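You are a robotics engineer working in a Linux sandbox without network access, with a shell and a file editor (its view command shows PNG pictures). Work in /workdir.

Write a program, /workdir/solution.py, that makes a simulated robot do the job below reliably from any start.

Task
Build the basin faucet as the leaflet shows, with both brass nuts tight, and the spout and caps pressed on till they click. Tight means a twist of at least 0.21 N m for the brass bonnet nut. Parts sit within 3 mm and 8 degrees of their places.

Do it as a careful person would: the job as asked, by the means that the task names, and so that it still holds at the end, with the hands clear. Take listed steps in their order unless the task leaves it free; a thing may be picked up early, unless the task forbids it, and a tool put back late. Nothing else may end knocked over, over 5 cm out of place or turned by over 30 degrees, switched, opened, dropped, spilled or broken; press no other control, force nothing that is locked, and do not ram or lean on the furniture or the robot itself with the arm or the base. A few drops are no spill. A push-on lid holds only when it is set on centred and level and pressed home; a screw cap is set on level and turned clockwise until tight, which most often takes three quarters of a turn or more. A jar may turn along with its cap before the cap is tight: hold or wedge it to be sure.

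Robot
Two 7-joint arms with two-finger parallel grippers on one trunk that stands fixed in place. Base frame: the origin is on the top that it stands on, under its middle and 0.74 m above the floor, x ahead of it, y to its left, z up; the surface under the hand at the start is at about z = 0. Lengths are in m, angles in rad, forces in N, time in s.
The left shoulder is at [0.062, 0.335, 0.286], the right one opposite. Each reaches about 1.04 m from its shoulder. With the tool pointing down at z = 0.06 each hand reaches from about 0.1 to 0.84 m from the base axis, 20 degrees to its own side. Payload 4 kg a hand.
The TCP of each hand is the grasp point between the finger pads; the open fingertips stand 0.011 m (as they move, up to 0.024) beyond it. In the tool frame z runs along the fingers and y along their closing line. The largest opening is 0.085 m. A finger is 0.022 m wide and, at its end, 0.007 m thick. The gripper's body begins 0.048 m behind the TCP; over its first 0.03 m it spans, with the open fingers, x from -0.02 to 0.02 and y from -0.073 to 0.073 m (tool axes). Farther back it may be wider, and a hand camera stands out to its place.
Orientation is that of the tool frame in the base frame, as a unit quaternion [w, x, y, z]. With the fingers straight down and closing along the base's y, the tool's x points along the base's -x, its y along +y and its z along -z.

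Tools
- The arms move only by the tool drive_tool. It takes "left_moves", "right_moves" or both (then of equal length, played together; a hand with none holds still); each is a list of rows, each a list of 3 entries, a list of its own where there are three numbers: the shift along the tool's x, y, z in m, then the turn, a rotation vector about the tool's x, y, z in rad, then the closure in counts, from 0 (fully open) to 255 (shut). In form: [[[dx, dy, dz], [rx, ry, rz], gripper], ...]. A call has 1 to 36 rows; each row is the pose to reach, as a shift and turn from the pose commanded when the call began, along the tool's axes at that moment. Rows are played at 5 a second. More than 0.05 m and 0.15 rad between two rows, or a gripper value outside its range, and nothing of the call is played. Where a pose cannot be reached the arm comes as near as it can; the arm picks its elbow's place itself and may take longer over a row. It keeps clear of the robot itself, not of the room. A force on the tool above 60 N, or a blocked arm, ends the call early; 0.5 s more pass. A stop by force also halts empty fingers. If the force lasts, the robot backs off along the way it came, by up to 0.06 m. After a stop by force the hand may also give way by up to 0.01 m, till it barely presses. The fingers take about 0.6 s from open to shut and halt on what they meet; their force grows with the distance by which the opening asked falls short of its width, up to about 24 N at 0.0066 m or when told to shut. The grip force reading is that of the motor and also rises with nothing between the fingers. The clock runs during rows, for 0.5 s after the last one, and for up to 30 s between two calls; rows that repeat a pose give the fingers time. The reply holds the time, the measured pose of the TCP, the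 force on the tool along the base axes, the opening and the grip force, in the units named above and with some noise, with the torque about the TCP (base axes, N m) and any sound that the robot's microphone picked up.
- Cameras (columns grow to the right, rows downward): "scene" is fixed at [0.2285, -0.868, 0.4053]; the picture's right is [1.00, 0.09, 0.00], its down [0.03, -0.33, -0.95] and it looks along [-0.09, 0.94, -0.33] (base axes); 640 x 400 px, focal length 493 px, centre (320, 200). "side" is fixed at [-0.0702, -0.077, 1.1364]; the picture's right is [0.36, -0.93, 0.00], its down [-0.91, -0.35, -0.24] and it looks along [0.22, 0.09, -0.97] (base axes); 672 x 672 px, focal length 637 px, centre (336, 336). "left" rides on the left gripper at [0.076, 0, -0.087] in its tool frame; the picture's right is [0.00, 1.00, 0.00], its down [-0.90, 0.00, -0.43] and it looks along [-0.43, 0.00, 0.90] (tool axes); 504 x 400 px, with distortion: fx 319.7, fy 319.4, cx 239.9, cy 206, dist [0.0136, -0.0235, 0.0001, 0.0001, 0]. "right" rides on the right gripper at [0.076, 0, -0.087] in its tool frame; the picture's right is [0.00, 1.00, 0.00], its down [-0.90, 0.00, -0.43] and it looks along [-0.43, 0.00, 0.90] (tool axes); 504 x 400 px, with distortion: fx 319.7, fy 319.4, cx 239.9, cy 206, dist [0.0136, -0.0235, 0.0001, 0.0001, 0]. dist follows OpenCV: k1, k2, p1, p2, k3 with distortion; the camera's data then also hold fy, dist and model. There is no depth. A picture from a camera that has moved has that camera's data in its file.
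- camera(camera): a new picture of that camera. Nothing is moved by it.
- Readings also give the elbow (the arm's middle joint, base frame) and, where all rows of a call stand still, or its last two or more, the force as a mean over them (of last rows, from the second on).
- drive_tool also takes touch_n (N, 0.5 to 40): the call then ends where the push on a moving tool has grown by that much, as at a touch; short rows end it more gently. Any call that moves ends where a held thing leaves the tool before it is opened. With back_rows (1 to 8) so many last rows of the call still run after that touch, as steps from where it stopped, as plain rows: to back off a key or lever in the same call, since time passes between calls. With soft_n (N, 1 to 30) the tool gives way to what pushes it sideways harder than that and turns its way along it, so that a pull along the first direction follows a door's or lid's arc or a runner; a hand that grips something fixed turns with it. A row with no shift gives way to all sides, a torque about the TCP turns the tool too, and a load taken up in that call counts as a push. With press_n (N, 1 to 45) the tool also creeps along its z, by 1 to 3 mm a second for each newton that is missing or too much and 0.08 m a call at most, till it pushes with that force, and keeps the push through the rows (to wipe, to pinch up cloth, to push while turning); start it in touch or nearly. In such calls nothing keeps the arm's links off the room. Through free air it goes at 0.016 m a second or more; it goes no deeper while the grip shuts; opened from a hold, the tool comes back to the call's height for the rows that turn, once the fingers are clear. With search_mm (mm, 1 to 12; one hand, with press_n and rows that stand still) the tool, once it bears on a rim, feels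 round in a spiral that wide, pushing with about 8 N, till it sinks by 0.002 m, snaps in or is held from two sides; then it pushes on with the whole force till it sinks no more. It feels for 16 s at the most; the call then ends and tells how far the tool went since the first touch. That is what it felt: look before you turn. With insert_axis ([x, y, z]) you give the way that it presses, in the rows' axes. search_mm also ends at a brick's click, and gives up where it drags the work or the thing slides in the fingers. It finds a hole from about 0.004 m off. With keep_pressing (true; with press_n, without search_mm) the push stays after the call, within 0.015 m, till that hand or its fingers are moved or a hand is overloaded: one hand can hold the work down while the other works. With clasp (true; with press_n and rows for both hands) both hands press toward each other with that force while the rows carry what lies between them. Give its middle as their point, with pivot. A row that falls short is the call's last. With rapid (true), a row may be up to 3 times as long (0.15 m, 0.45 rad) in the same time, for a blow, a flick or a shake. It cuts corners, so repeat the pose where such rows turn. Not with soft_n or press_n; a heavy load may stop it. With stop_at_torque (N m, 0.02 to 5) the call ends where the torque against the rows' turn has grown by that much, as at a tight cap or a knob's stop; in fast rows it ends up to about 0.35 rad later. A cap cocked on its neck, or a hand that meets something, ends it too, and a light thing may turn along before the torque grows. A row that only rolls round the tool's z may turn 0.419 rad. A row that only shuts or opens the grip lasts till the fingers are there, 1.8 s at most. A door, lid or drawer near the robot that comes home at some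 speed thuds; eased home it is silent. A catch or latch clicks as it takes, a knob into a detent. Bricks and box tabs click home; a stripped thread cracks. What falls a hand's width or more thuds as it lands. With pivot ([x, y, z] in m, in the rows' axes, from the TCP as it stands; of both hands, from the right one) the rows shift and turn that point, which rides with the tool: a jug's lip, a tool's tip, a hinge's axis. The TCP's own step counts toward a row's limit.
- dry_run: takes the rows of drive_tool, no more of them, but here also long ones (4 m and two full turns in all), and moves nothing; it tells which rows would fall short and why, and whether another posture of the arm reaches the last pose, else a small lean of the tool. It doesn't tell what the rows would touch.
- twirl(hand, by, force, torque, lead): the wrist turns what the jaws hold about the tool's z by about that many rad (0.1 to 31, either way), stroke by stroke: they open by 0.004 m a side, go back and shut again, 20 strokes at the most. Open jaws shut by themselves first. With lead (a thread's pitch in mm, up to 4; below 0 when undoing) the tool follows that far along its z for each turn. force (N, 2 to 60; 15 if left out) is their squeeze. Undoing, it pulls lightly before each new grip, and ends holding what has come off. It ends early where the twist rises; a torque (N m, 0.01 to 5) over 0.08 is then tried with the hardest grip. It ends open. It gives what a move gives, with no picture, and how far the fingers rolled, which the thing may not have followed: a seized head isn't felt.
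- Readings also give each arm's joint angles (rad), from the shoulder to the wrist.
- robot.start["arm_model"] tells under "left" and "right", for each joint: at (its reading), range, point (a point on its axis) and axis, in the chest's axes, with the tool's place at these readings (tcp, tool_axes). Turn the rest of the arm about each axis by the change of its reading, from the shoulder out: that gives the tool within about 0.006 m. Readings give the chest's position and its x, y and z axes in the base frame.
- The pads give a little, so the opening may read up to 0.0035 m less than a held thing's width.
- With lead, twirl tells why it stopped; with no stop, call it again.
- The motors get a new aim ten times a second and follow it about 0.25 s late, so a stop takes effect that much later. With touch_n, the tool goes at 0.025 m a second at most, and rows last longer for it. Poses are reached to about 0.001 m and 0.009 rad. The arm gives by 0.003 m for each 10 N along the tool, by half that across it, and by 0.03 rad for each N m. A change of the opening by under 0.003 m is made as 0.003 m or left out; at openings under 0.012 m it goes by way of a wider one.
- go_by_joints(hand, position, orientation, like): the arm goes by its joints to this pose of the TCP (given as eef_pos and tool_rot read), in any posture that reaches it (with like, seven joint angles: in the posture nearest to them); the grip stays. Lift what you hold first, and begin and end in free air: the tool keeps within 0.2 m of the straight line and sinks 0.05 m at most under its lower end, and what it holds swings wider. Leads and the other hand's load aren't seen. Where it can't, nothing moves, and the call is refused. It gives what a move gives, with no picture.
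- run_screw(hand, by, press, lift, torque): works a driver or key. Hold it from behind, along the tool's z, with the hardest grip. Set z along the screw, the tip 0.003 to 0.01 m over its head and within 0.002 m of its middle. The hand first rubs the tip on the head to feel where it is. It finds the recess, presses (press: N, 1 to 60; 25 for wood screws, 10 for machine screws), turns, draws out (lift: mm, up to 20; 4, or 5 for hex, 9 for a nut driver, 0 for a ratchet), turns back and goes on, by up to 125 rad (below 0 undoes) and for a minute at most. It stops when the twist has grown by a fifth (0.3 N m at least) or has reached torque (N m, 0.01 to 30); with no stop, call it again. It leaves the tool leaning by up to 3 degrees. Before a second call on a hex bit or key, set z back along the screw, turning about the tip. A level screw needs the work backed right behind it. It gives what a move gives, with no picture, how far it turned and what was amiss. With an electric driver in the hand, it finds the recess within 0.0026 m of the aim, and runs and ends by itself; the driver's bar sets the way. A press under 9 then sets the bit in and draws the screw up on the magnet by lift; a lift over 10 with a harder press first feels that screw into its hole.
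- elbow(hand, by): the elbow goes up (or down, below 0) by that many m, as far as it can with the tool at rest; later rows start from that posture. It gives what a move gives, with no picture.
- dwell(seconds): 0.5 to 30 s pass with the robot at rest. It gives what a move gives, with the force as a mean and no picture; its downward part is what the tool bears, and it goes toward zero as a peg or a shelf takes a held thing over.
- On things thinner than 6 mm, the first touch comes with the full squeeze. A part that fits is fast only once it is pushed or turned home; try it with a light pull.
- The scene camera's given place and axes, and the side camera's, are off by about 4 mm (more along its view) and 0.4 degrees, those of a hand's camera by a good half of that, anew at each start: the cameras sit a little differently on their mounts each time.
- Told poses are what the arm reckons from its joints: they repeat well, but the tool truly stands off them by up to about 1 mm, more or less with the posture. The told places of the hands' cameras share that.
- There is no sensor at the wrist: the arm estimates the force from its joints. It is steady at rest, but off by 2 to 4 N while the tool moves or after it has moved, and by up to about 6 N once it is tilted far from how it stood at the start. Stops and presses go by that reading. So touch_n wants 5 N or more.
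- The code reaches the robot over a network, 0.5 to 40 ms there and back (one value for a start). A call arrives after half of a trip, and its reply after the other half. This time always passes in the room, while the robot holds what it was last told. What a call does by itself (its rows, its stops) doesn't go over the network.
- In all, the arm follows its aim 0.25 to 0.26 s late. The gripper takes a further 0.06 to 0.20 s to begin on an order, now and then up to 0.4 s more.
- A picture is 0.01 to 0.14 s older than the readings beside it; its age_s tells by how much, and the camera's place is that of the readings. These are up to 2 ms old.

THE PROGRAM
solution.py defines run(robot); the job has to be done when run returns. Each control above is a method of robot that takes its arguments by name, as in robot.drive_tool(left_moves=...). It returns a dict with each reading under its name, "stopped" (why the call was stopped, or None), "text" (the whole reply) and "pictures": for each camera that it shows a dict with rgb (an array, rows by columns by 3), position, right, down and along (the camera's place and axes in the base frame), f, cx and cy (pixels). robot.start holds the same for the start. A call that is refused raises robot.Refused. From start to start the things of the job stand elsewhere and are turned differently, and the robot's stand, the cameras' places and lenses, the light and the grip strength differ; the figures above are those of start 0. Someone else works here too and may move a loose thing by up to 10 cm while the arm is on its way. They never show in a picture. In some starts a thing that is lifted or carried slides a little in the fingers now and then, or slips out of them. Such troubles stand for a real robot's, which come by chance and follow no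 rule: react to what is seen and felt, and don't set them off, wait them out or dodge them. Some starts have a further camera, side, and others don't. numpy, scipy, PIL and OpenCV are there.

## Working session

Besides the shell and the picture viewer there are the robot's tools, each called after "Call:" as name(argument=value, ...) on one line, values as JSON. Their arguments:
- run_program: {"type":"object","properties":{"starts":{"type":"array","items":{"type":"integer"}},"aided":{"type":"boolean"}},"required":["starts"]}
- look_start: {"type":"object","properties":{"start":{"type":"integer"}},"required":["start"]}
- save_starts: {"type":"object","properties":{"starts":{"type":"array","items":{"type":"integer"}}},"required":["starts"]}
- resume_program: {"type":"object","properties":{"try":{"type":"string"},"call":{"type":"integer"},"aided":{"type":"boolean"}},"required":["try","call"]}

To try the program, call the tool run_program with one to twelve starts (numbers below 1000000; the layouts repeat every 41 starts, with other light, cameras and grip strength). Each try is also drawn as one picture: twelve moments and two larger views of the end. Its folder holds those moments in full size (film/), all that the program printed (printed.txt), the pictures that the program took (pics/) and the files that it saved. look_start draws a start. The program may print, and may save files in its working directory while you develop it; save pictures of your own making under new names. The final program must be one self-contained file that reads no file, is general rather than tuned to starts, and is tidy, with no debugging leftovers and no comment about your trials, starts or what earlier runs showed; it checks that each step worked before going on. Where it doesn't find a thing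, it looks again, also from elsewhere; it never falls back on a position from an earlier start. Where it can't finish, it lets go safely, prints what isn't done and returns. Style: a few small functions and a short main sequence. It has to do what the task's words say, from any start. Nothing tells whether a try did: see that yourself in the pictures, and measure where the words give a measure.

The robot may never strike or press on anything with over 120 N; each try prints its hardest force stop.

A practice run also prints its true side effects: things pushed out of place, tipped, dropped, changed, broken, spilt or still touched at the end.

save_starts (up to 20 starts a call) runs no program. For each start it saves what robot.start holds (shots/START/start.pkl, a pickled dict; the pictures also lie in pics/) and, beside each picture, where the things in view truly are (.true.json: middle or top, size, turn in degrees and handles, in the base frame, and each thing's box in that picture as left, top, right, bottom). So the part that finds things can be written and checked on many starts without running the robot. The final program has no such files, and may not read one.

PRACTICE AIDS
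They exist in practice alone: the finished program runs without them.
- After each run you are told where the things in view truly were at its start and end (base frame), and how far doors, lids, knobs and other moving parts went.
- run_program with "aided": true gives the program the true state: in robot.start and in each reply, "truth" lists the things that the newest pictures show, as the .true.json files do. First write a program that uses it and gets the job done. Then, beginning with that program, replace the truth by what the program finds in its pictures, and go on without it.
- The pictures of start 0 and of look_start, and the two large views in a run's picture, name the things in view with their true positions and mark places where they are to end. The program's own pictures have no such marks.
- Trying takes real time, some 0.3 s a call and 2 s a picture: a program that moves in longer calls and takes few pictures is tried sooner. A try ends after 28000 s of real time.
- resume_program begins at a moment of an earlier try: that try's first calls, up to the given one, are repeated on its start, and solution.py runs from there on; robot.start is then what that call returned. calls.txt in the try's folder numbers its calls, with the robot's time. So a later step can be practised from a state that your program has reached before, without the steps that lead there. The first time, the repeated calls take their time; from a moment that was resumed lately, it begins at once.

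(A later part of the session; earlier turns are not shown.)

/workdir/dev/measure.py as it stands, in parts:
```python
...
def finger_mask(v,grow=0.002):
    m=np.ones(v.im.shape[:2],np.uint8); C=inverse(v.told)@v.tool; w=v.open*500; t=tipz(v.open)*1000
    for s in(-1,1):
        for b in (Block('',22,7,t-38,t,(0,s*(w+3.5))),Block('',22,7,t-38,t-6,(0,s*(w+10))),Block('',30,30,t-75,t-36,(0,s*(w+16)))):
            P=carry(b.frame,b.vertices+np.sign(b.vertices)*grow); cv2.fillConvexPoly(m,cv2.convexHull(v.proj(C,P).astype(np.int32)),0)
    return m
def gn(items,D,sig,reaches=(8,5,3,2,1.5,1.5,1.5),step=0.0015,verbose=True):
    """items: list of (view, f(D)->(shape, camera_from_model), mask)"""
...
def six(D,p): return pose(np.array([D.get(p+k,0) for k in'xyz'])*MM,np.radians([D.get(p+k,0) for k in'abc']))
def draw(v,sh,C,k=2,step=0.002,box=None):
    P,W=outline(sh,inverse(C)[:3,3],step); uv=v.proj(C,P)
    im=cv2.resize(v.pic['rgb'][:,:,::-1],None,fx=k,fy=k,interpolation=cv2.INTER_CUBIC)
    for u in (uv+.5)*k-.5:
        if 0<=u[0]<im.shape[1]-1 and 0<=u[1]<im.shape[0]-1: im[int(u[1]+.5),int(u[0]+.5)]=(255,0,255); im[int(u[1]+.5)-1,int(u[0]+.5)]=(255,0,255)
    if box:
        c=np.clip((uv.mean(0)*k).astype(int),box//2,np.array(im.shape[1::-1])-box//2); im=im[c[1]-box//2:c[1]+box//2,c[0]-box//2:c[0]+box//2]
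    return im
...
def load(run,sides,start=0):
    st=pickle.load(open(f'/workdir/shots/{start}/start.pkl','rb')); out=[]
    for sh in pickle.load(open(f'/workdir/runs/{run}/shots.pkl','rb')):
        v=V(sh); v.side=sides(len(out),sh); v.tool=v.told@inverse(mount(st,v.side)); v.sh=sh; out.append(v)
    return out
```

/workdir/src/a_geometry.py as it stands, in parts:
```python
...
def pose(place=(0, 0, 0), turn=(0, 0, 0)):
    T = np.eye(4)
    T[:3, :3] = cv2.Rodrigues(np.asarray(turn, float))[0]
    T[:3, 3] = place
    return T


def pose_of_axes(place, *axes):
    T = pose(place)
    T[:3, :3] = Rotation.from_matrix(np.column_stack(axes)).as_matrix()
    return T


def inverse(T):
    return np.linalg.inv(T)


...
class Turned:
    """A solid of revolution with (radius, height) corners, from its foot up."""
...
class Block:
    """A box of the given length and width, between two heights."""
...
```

View /workdir/out/a.png

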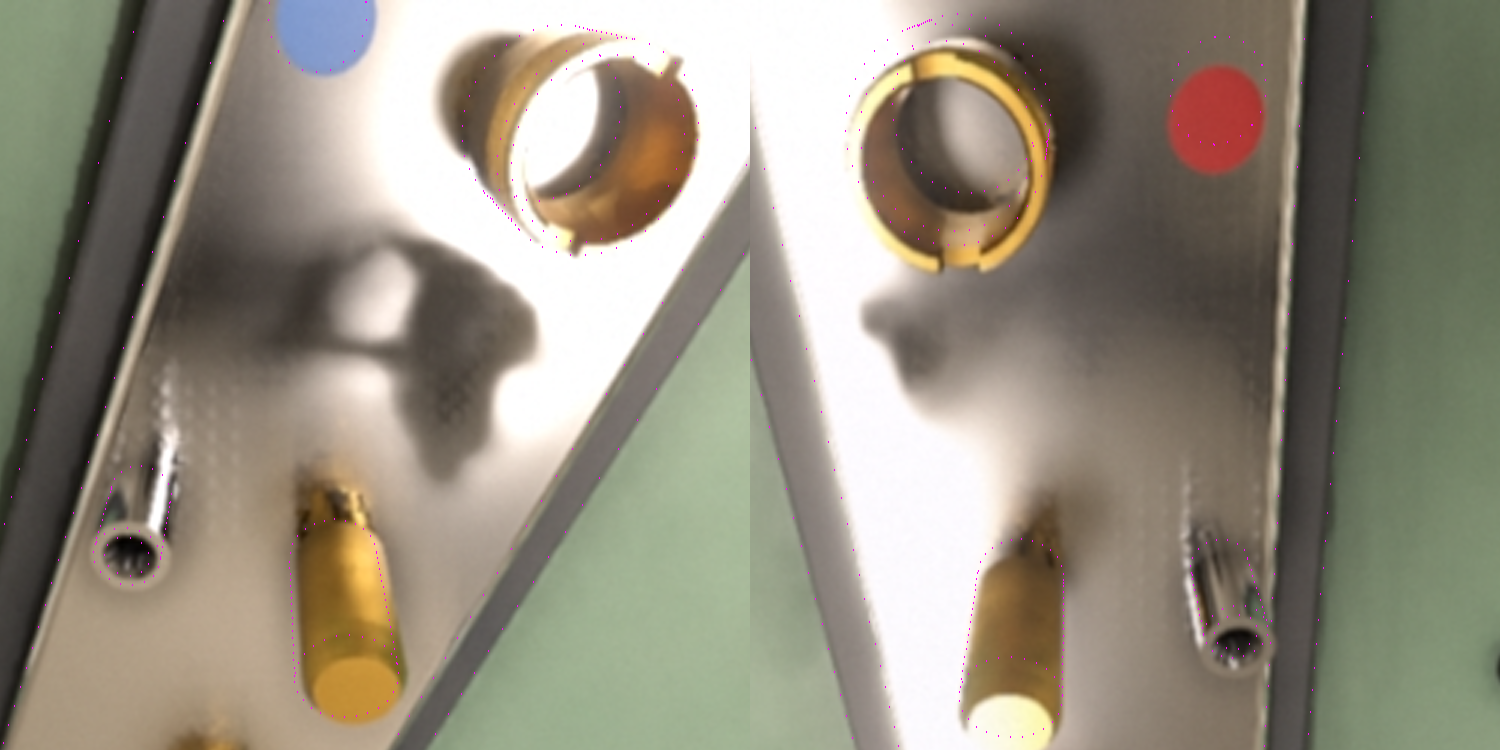

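```bash
cd /workdir/dev; cat > m3.py <<'E'
from measure import *
vs=load('010_start0',lambda i,s:'left' if i<18 or i>32 else 'right')
D0=pickle.load(open('/workdir/out/D0.pkl','rb'))
F=[v for v in vs if v.tag.startswith('fingers') and v.open>0.005]
D={k:D0[k] for k in D0 if k[:2] in('_l','_r')}|dict(fw=22,ft=6.5,fl=37.5,fg=0,fx=0)|{'t%d'%i:t for i,t in enumerate((11,17.5,21.5,23.6,24.3))}
def shape(d,v,i):
    w=v.open*500+d['fg']; t=d['t%d'%i]
    return [Block('',d['fw'],d['ft'],t-d['fl'],t,(d['fx'],s*(w+d['ft']/2))) for s in(-1,1)]
items=[(v,(lambda d,v=v,i=i:(shape(d,v,i%5),inverse(v.told@six(d,'_'+v.side[0]))@v.tool)),None) for i,v in enumerate(F)]
sig={k:1.5 for k in D if k[0]!='_'}
D=gn(items,D,sig,(5,4,3,2),step=0.001)
D=gn(items,D,sig|{'_'+c+k:.4 for k in'xyz' for c in 'lr'}|{'_'+c+k:.1 for k in'abc' for c in 'lr'},(3,2,2,1.5),step=0.001)
cv2.imwrite('/workdir/out/a.png',np.vstack([np.hstack([draw(v,*f(D),k=3,step=0.0005)[630:1200,x:x+750] for (v,f,_),x in zip([items[5],items[8]],(0,350))])]))
E
time python3 m3.py
```

```text
rms 0.13670674535209557 fw=21.30(0.08) ft=7.04(0.03) fl=37.77(0.12) fg=0.24(0.02) fx=-0.58(0.07) t0=11.59(0.13) t1=18.40(0.14) t2=22.50(0.15) t3=24.57(0.16) t4=24.95(0.16)
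rms 0.09702615869715964 fw=20.97(0.10) ft=7.28(0.03) fl=37.95(0.13) fg=0.44(0.02) fx=-0.84(0.29) t0=11.85(0.29) t1=18.59(0.30) t2=22.74(0.30) t3=24.89(0.30) t4=25.25(0.30) _lx=-1.08(0.11) _rx=0.37(0.11) _ly=-1.59(0.29) _ry=1.58(0.29) _lz=-0.33(0.27) _rz=0.90(0.27) _la=-0.10(0.07) _ra=0.27(0.08) _lb=0.14(0.05) _rb=-0.11(0.05) _lc=0.24(0.03) _rc=0.11(0.05)
real	0m3.825s
user	0m3.814s
sys	0m0.193s
```

View /workdir/out/a.png

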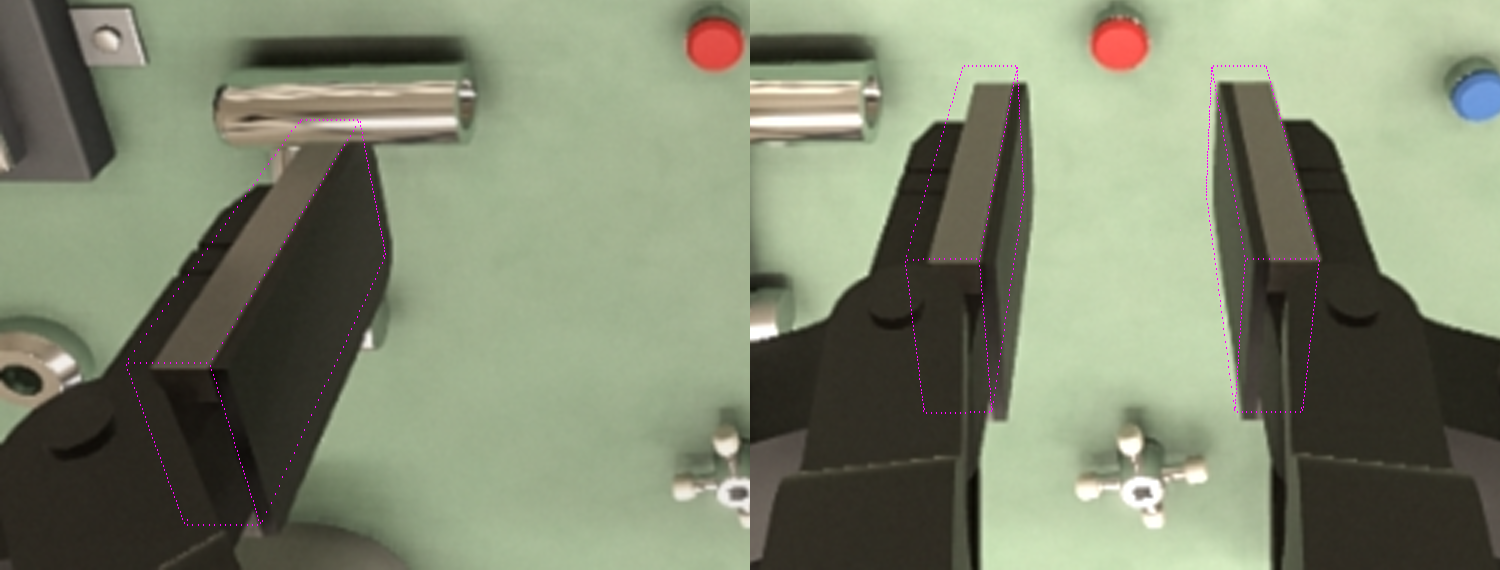

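```bash
cd /workdir/dev; cat > m3.py <<'E'
from measure import *
vs=load('010_start0',lambda i,s:'left' if i<18 or i>32 else 'right')
D0=pickle.load(open('/workdir/out/D0.pkl','rb'))
F=[v for v in vs if v.tag.startswith('fingers') and v.open>0.005]
D={k:D0[k] for k in D0 if k[:2] in('_l','_r')}|dict(nx=11,fx=-11,yo=7.0,yi=1.0,yf=-0.3,z0=-37.5,z1=-3)|{'t%d'%i:t for i,t in enumerate((11,17.8,22,24,24.4))}
def shape(d,v,i):
    w=v.open*500; t=d['t%d'%i]
    return [Block('',0.01,d['yo']-d['yi'],t+d['z0'],t+d['z1'],(d['nx'],s*(w+(d['yo']+d['yi'])/2))) for s in(-1,1)]+[Block('',.01,.01,t-34,t-6,(d['fx'],s*(w+d['yf']))) for s in(-1,1)]
items=[(v,(lambda d,v=v,i=i:(shape(d,v,i%5),inverse(v.told@six(d,'_'+v.side[0]))@v.tool)),None) for i,v in enumerate(F)]
sig={k:1.0 for k in D if k[0]!='_'}; sig['t0']=0.01
cal={'_'+c+k:.4 for k in'xyz' for c in 'lr'}|{'_'+c+k:.05 for k in'abc' for c in 'lr'}
D=gn(items,D,{k:v*3 for k,v in cal.items() if k[2] in 'xyz'},(5,4,3),step=0.001)
D=gn(items,D,sig|cal,(3,2,2,1.5,1.5),step=0.001)
pickle.dump(D,open('/workdir/out/D1.pkl','wb'))
cv2.imwrite('/workdir/out/a.png',np.vstack([np.hstack([draw(v,*f(D),k=3,step=0.0005)[680:1200,x:x+w] for (v,f,_),x,w in zip([items[0],items[5],items[8]],(0,1020,500),(420,420,450))])]))
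E
time python3 m3.py
```

```text
rms 0.3008935770347294 _lx=-1.78(0.01) _rx=0.15(0.01) _ly=-2.65(0.01) _ry=1.33(0.03) _lz=-0.99(0.03) _rz=0.77(0.07)
rms 0.08991687543404968 nx=10.59(0.27) fx=-11.42(0.27) yo=7.12(0.02) yi=1.08(0.02) yf=-0.39(0.02) z0=-37.64(0.08) z1=-3.67(0.09) t0=11.00(0.01) t1=17.77(0.04) t2=21.94(0.05) t3=24.06(0.05) t4=24.46(0.05) _lx=-1.78(0.07) _rx=-0.33(0.06) _ly=-2.12(0.24) _ry=0.91(0.24) _lz=-1.24(0.14) _rz=0.49(0.14) _la=-0.04(0.04) _ra=0.29(0.04) _lb=0.16(0.03) _rb=-0.08(0.03) _lc=0.18(0.02) _rc=0.25(0.02)
real	0m4.447s
user	0m4.429s
sys	0m0.192s
```

View /workdir/out/a.png

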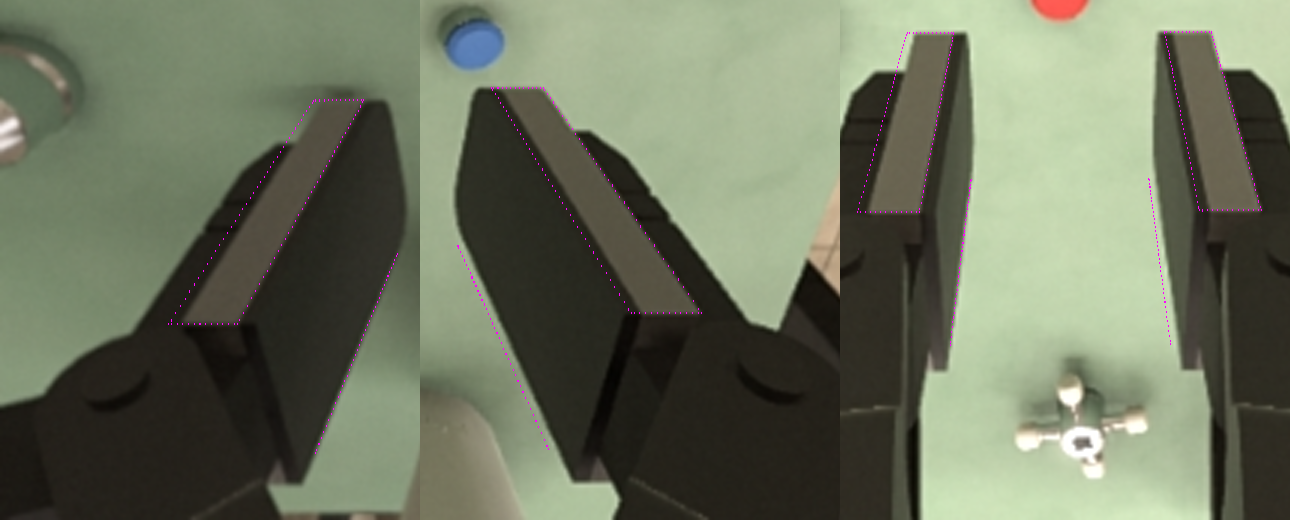

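```bash
cd /workdir/dev; sed -i 's/yo=7.0,yi=1.0,yf=-0.3,z0=-37.5,z1=-3/yo=6.4,yi=1.25,yf=0,z0=-37.5,z1=-3.7/' m3.py; python3 m3.py
cat > m4.py <<'E'
from measure import *
D1=pickle.load(open('/workdir/out/D1.pkl','rb'))
vs=load('010_start0',lambda i,s:'left' if i<18 or i>32 else 'right')
def cam(v): return v.told@six(D1,'_'+v.side[0])
# spout frame: z along the sleeve from its foot, x toward the nozzle
S=[v for v in vs if v.tag=='spout']
def spout(d):
    return [Turned('',[(d['r0'],0),(d['r1'],d['h1']),(d['r2'],d['h2'])],d['b']),
            Turned('',[(d['ar'],14),(d['ar'],d['al'])],0,(0,0,d['az']),(0,np.pi/2+np.radians(d['aa']),0)),
            Turned('',[(d['nr'],0),(d['nr'],d['nh'])],0,(d['nx'],0,d['nz']),(0,np.radians(d['na']),0))]
D=dict(r0=15.1,r1=14.6,h1=83,r2=10,h2=89,b=9,ar=9.1,al=98,az=72,aa=5.1,nr=10.6,nh=12.1,nx=106,nz=37,na=0)
sig={k:3 for k in D}
T=pose_of_axes([0.283,-0.1085,0.015],[-1,0,0],[0,0,1],[0,1,0])
ex={'_b'+k:4 for k in'xyz'}|{'_b'+k:2 for k in'abc'}; D|={k:0 for k in ex}
items=[(v,(lambda d,v=v:(spout(d),inverse(cam(v))@T@six(d,'_b'))),finger_mask(v)) for v in S]
import sys
if len(sys.argv)>1:
    D=gn(items,D,ex,(14,10,8,6,4)); D=gn(items,D,sig|ex,(8,6,5,4,3,2,2))
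cv2.imwrite('/workdir/out/a.png',np.hstack([draw(v,*f(D),k=2,step=0.0007,box=560) for v,f,_ in (items[1],items[3])]))
E
python3 m4.py 1
```

```text
rms 0.32447308735707514 _lx=-2.11(0.01) _rx=0.22(0.01) _ly=-2.47(0.01) _ry=1.53(0.02) _lz=-0.40(0.03) _rz=2.63(0.05)
rms 0.12289186050807469 nx=10.10(0.27) fx=-11.79(0.27) yo=6.67(0.01) yi=1.57(0.01) yf=0.09(0.01) z0=-37.30(0.07) z1=-3.38(0.08) t0=11.00(0.01) t1=17.79(0.05) t2=21.94(0.05) t3=24.04(0.05) t4=24.44(0.05) _lx=-2.14(0.05) _rx=-0.58(0.06) _ly=-1.91(0.24) _ry=1.49(0.24) _lz=-0.78(0.13) _rz=1.29(0.14) _la=-0.08(0.04) _ra=0.38(0.04) _lb=0.12(0.02) _rb=-0.18(0.03) _lc=0.21(0.01) _rc=0.10(0.02)
rms 0.3167078239544219 _bx=-1.41(0.04) _by=-2.21(0.09) _bz=-0.09(0.02) _ba=0.63(0.07) _bb=0.39(0.03) _bc=2.17(0.06)
rms 0.14375068674439928 r0=14.73(0.10) r1=14.28(0.09) h1=83.83(0.08) r2=9.38(0.22) h2=88.90(0.12) b=9.12(0.14) ar=8.69(0.04) al=98.33(0.11) az=70.38(0.11) aa=3.22(0.14) nr=10.10(0.16) nh=9.64(0.20) nx=106.73(0.23) nz=38.90(0.26) na=1.90(0.97) _bx=-2.54(0.10) _by=-2.95(0.13) _bz=0.01(0.03) _ba=0.41(0.11) _bb=0.92(0.10) _bc=2.63(0.08)
```

View /workdir/out/a.png

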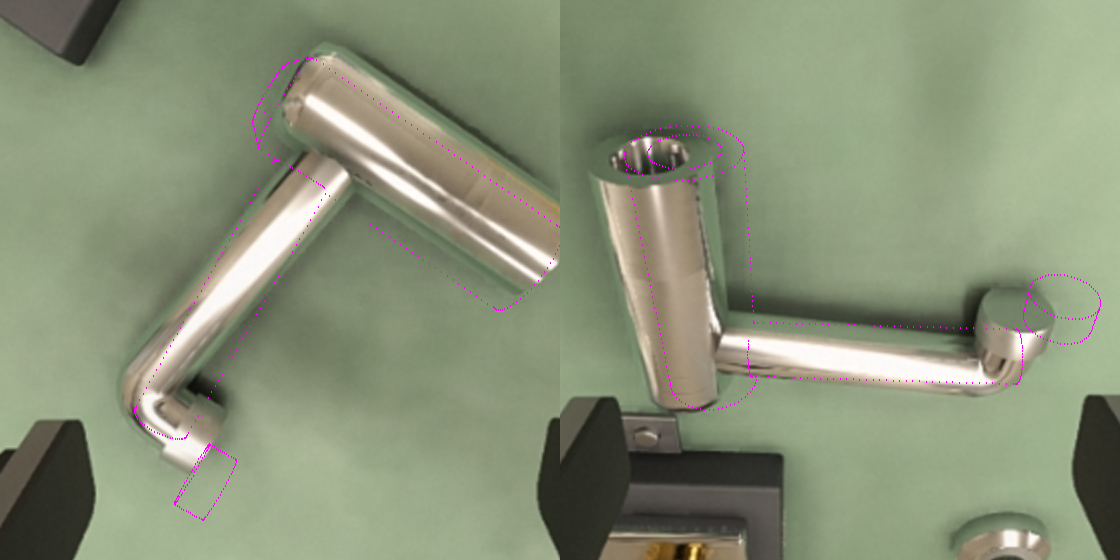

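```bash
cd /workdir/dev; python3 m3.py >/dev/null; cp ../out/a.png ../out/b.png; sed -i 's/\[0.283,-0.1085,0.015\]/[0.2935,-0.1085,0.015]/; s/h1=83,r2=10,h2=89/h1=80,r2=10,h2=86/; s/nx=106,nz=37/nx=104,nz=46/; s/az=72/az=71/' m4.py; python3 m4.py 1; python3 -c "
import cv2,numpy as np
a=cv2.imread('../out/a.png');b=cv2.imread('../out/b.png');cv2.imwrite('../out/a.png',np.vstack([a,cv2.resize(b,(a.shape[1],int(b.shape[0]*a.shape[1]/b.shape[1])),interpolation=cv2.INTER_AREA)]))"
```

```text
rms 0.40584629318284976 _bx=1.39(0.03) _by=-0.12(0.06) _bz=-0.42(0.02) _ba=0.43(0.06) _bb=-0.28(0.02) _bc=-1.11(0.04)
rms 0.18640171758852997 r0=14.57(0.04) r1=13.68(0.05) h1=79.97(0.07) r2=10.74(0.12) h2=84.05(0.08) b=9.25(0.11) ar=8.80(0.04) al=96.67(0.09) az=68.40(0.11) aa=2.23(0.11) nr=11.20(0.05) nh=11.20(0.09) nx=103.16(0.07) nz=47.85(0.12) na=1.12(0.36) _bx=1.51(0.04) _by=0.24(0.08) _bz=-0.09(0.03) _ba=0.51(0.08) _bb=0.32(0.05) _bc=-1.84(0.05)
```

View /workdir/out/a.png

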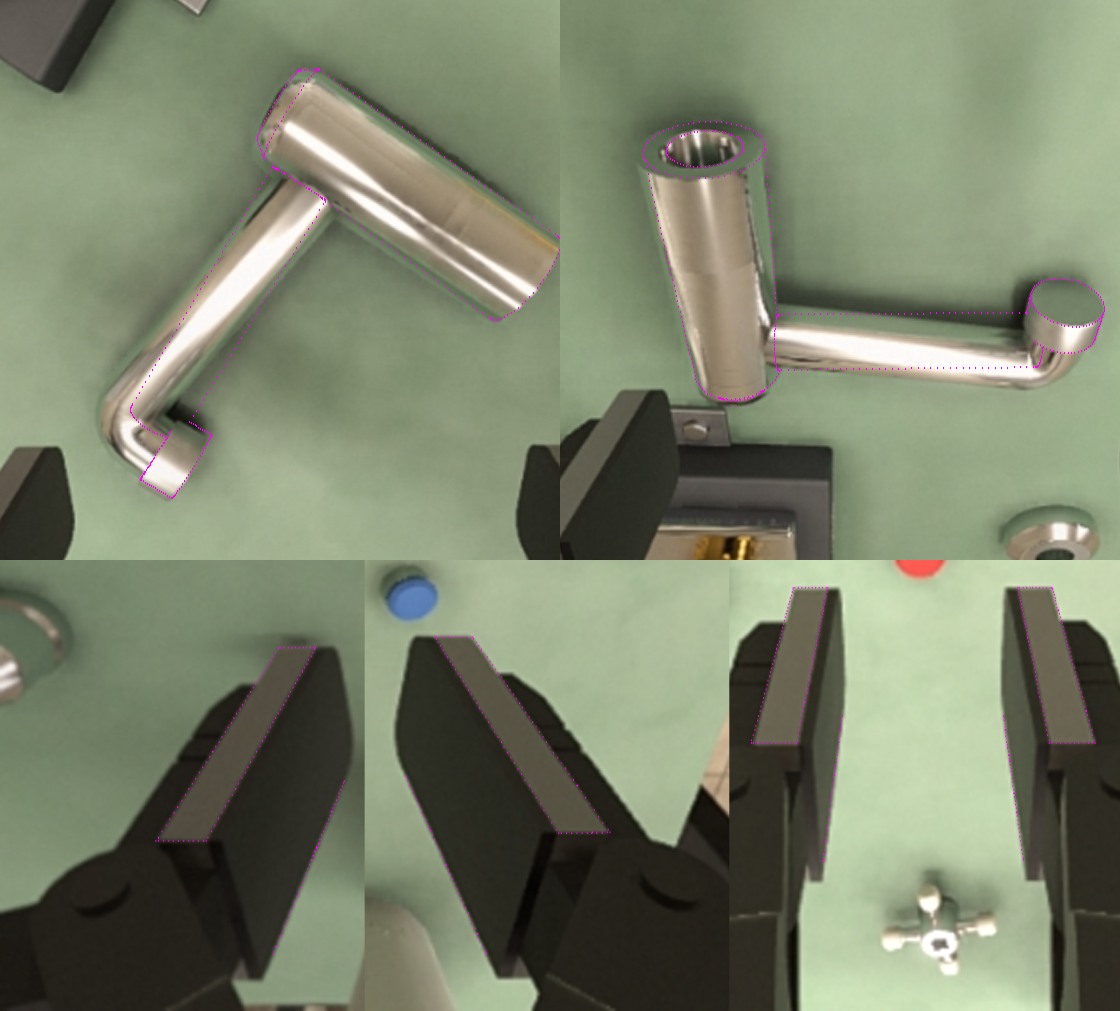

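```bash
cd /workdir/dev
sed -i 's/az=71/az=73/; s/aa=5.1/aa=2.5/; s/ar=9.1/ar=8.5/; s/h1=80,r2=10,h2=86/h1=80,r2=10.7,h2=84/; s/nx=104,nz=46/nx=103.2,nz=47.9/; s/nr=10.6,nh=12.1/nr=11.2,nh=11.2/; s/\[0.2935,-0.1085,0.015\]/[0.292,-0.1085,0.015]/;s/(14,10,8,6,4)/(6,4,4)/; s/(8,6,5,4,3,2,2)/(4,3,3,2,2)/' m4.py; sed -i "s/^items=/D['_bb']=0.3;D['_bc']=-1.8\nitems=/" m4.py; python3 m4.py 1; cp ../out/a.png ../out/b.png
cat > m5.py <<'E'
from measure import *
D1=pickle.load(open('/workdir/out/D1.pkl','rb'))
def side(i,s):
    hold='right' if i<20 else 'left'
    return hold if i%4<2 else {'left':'right','right':'left'}[hold]
vs=load('008_start0',side)
def cam(v): return v.told@six(D1,'_'+v.side[0])
# holder tool poses at 'side' and 'under'
c=np.array([0.38,-0.02,0.3])
def down(y): return pose(turn=(0,0,y))@pose(turn=(0,np.pi,0))
def setup(k,shape,D,xy,yaw,z,pyaw,dz=0):
    sg=1 if k<5 else -1; v=vs[4*k:4*k+4]
    H=pose(c+[0,0,0.012])@down(-sg*np.pi/2); U=pose(c+[0,-sg*0.01,0],(sg*1.1,0,0))@down(-sg*np.pi/2)
    G=pose([*xy,z])@down(yaw); P=pose([*xy,dz],(0,0,pyaw))
    if k==0: G=pose([*xy,z],(0.1,0,0))@down(yaw)
    inh=inverse(G)@pose([*xy,dz],(0,0,pyaw if k else 0))
    Ts=[P,v[1].tool@inh,H@inh,U@inh]
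    ex={'_%d'%i+a:s for i in range(4) for a,s in zip('xyzabc',(1.2,1.2,.7,.3,.3,2))}; D|={k:0 for k in ex}
    items=[(w,(lambda d,w=w,i=i:(shape(d),inverse(cam(w))@Ts[i]@six(d,'_%d'%i))),finger_mask(w,0.0003) if i<2 and k!=1 else None) for i,w in enumerate(v)][:3]
    sig={k:.7 for k in D if k[0]!='_'}
    D=gn(items,D,{k:v*2 for k,v in ex.items()},(7,5,4,3),step=0.0007,verbose=False); D=gn(items,D,sig|ex,(3,2.5,2,2,1.5),step=0.0007,verbose=False)
    print(k,' '.join('%s=%.2f'%(k,D[k]) for k in sig))
    return np.vstack([draw(w,*f(D),k=2.5,step=0.0005,box=300) for w,f,_ in items])
out=[]
out.append(setup(0,lambda d:[Turned('',[(d['r'],0),(d['r'],d['z1'])]),Turned('',[(d['fr'],d['z1']),(d['fr'],d['z2'])]),Turned('',[(d['nr'],d['z2']),(d['nr'],d['z3'])]),Block('',d['s'],d['s'],d['z3'],d['z4']),Turned('',[(d['pr'],d['z4']),(d['pr'],62)])],dict(r=9.3,z1=18.5,fr=12.4,z2=21.5,nr=7.4,z3=32,s=8,z4=54,pr=3),(0.224,0.298),-np.pi/2,0.058,np.radians(-27)))
out.append(setup(1,lambda d:[Turned('',[(d['r'],0),(d['r'],20)]),Block('',d['s'],d['s'],20,20.05)]+[Turned('',p,0,(0,0,d['az']),t) for t in((0,np.pi/2,0),(0,-np.pi/2,0),(np.pi/2,0,0),(-np.pi/2,0,0)) for p in([(d['ar'],10),(d['ar'],d['k0'])],[(d['ar'],d['k0']),(d['kr'],d['k1']),(d['kr'],d['k2']),(d['ke'],29.5)])],dict(r=10,s=9,az=12,ar=3,k0=20,k1=22,k2=27.5,kr=5,ke=3),(0.4,-0.007),np.radians(27)-np.pi,0.0234,np.radians(-18)))
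out.append(setup(2,lambda d:[Turned('',[(d['r'],0),(d['r'],d['z1'])]),Turned('',[(d['r'],d['z1']),(d['r2'],13)])],dict(r=10.5,z1=10,r2=8.7),(0.313,-0.198),-np.pi/2,0.0268,0))
out.append(setup(3,lambda d:[Turned('',[(d['r'],0),(d['r'],d['z1']),(d['r2'],14)],d['b'])],dict(r=22,z1=9,r2=16,b=9.4),(0.157,0.091),np.pi,0.0222,0))
out.append(setup(4,lambda d:[Turned('',[(d['r'],0),(d['r'],d['h'])],d['b'])],dict(r=9.5,h=8,b=3.6),(0.425,0.113),np.pi,0.024,0))
out.append(setup(5,lambda d:[Turned('',[(d['r'],0),(d['r'],d['z1']),(d['r2'],18)],d['b'])],dict(r=16.5,z1=16.8,r2=15.3,b=8.3),(0.449,0.325),np.pi/2,0.0249,0))
out.append(setup(6,lambda d:[Turned('',[(d['r'],0),(d['r'],d['z0']),(d['r1'],d['z1']),(d['r1'],d['z2']),(d['r2'],42)],d['b'])],dict(r=23,z0=9,z1=12,r1=21.2,z2=33,r2=14,b=8.5),(0.355,0.449),np.pi,0.0319,0))
out.append(setup(7,lambda d:[Turned('',[(d['r'],0),(d['r'],d['z0'])]),Turned('',[(d['r0'],d['z0']),(d['r1'],d['z1']),(d['r1'],d['z2']),(d['r2'],113)])],dict(r=2.5,z0=96,r0=4,z1=99,r1=7,z2=110,r2=5),(0.428,0.434),np.pi,0.1247,0,0.005))
cv2.imwrite('/workdir/out/a.png',np.hstack(out[:4]));cv2.imwrite('/workdir/out/c.png',np.hstack(out[4:]))
E
python3 m5.py
```

```text
rms 0.3991914109025089 _bx=0.12(0.02) _by=-0.46(0.06) _bz=-0.02(0.02) _ba=0.06(0.06) _bb=0.36(0.02) _bc=-1.74(0.04)
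rms 0.18134074069875808 r0=15.04(0.05) r1=14.14(0.05) h1=79.94(0.07) r2=10.63(0.13) h2=83.63(0.07) b=9.05(0.10) ar=8.43(0.04) al=97.67(0.10) az=72.57(0.13) aa=1.73(0.12) nr=11.34(0.04) nh=11.02(0.08) nx=103.13(0.06) nz=48.72(0.12) na=0.65(0.29) _bx=-0.16(0.05) _by=-0.58(0.07) _bz=0.09(0.03) _ba=0.09(0.07) _bb=0.76(0.06) _bc=-1.75(0.05)
0 r=9.61 z1=17.20 fr=12.31 z2=21.49 nr=7.82 z3=32.11 s=7.86 z4=54.01 pr=2.88
1 r=9.86 s=8.94 az=12.04 ar=3.09 k0=20.00 k1=21.86 k2=27.45 kr=5.23 ke=3.05
2 r=10.42 z1=9.80 r2=8.58
3 r=22.03 z1=8.99 r2=16.09 b=9.12
4 r=9.52 h=7.72 b=3.74
5 r=16.46 z1=16.40 r2=15.01 b=8.43
6 r=22.72 z0=9.10 z1=12.29 r1=20.82 z2=33.31 r2=13.84 b=8.76
7 r=2.40 z0=96.38 r0=3.86 z1=99.64 r1=7.07 z2=110.67 r2=4.85
```

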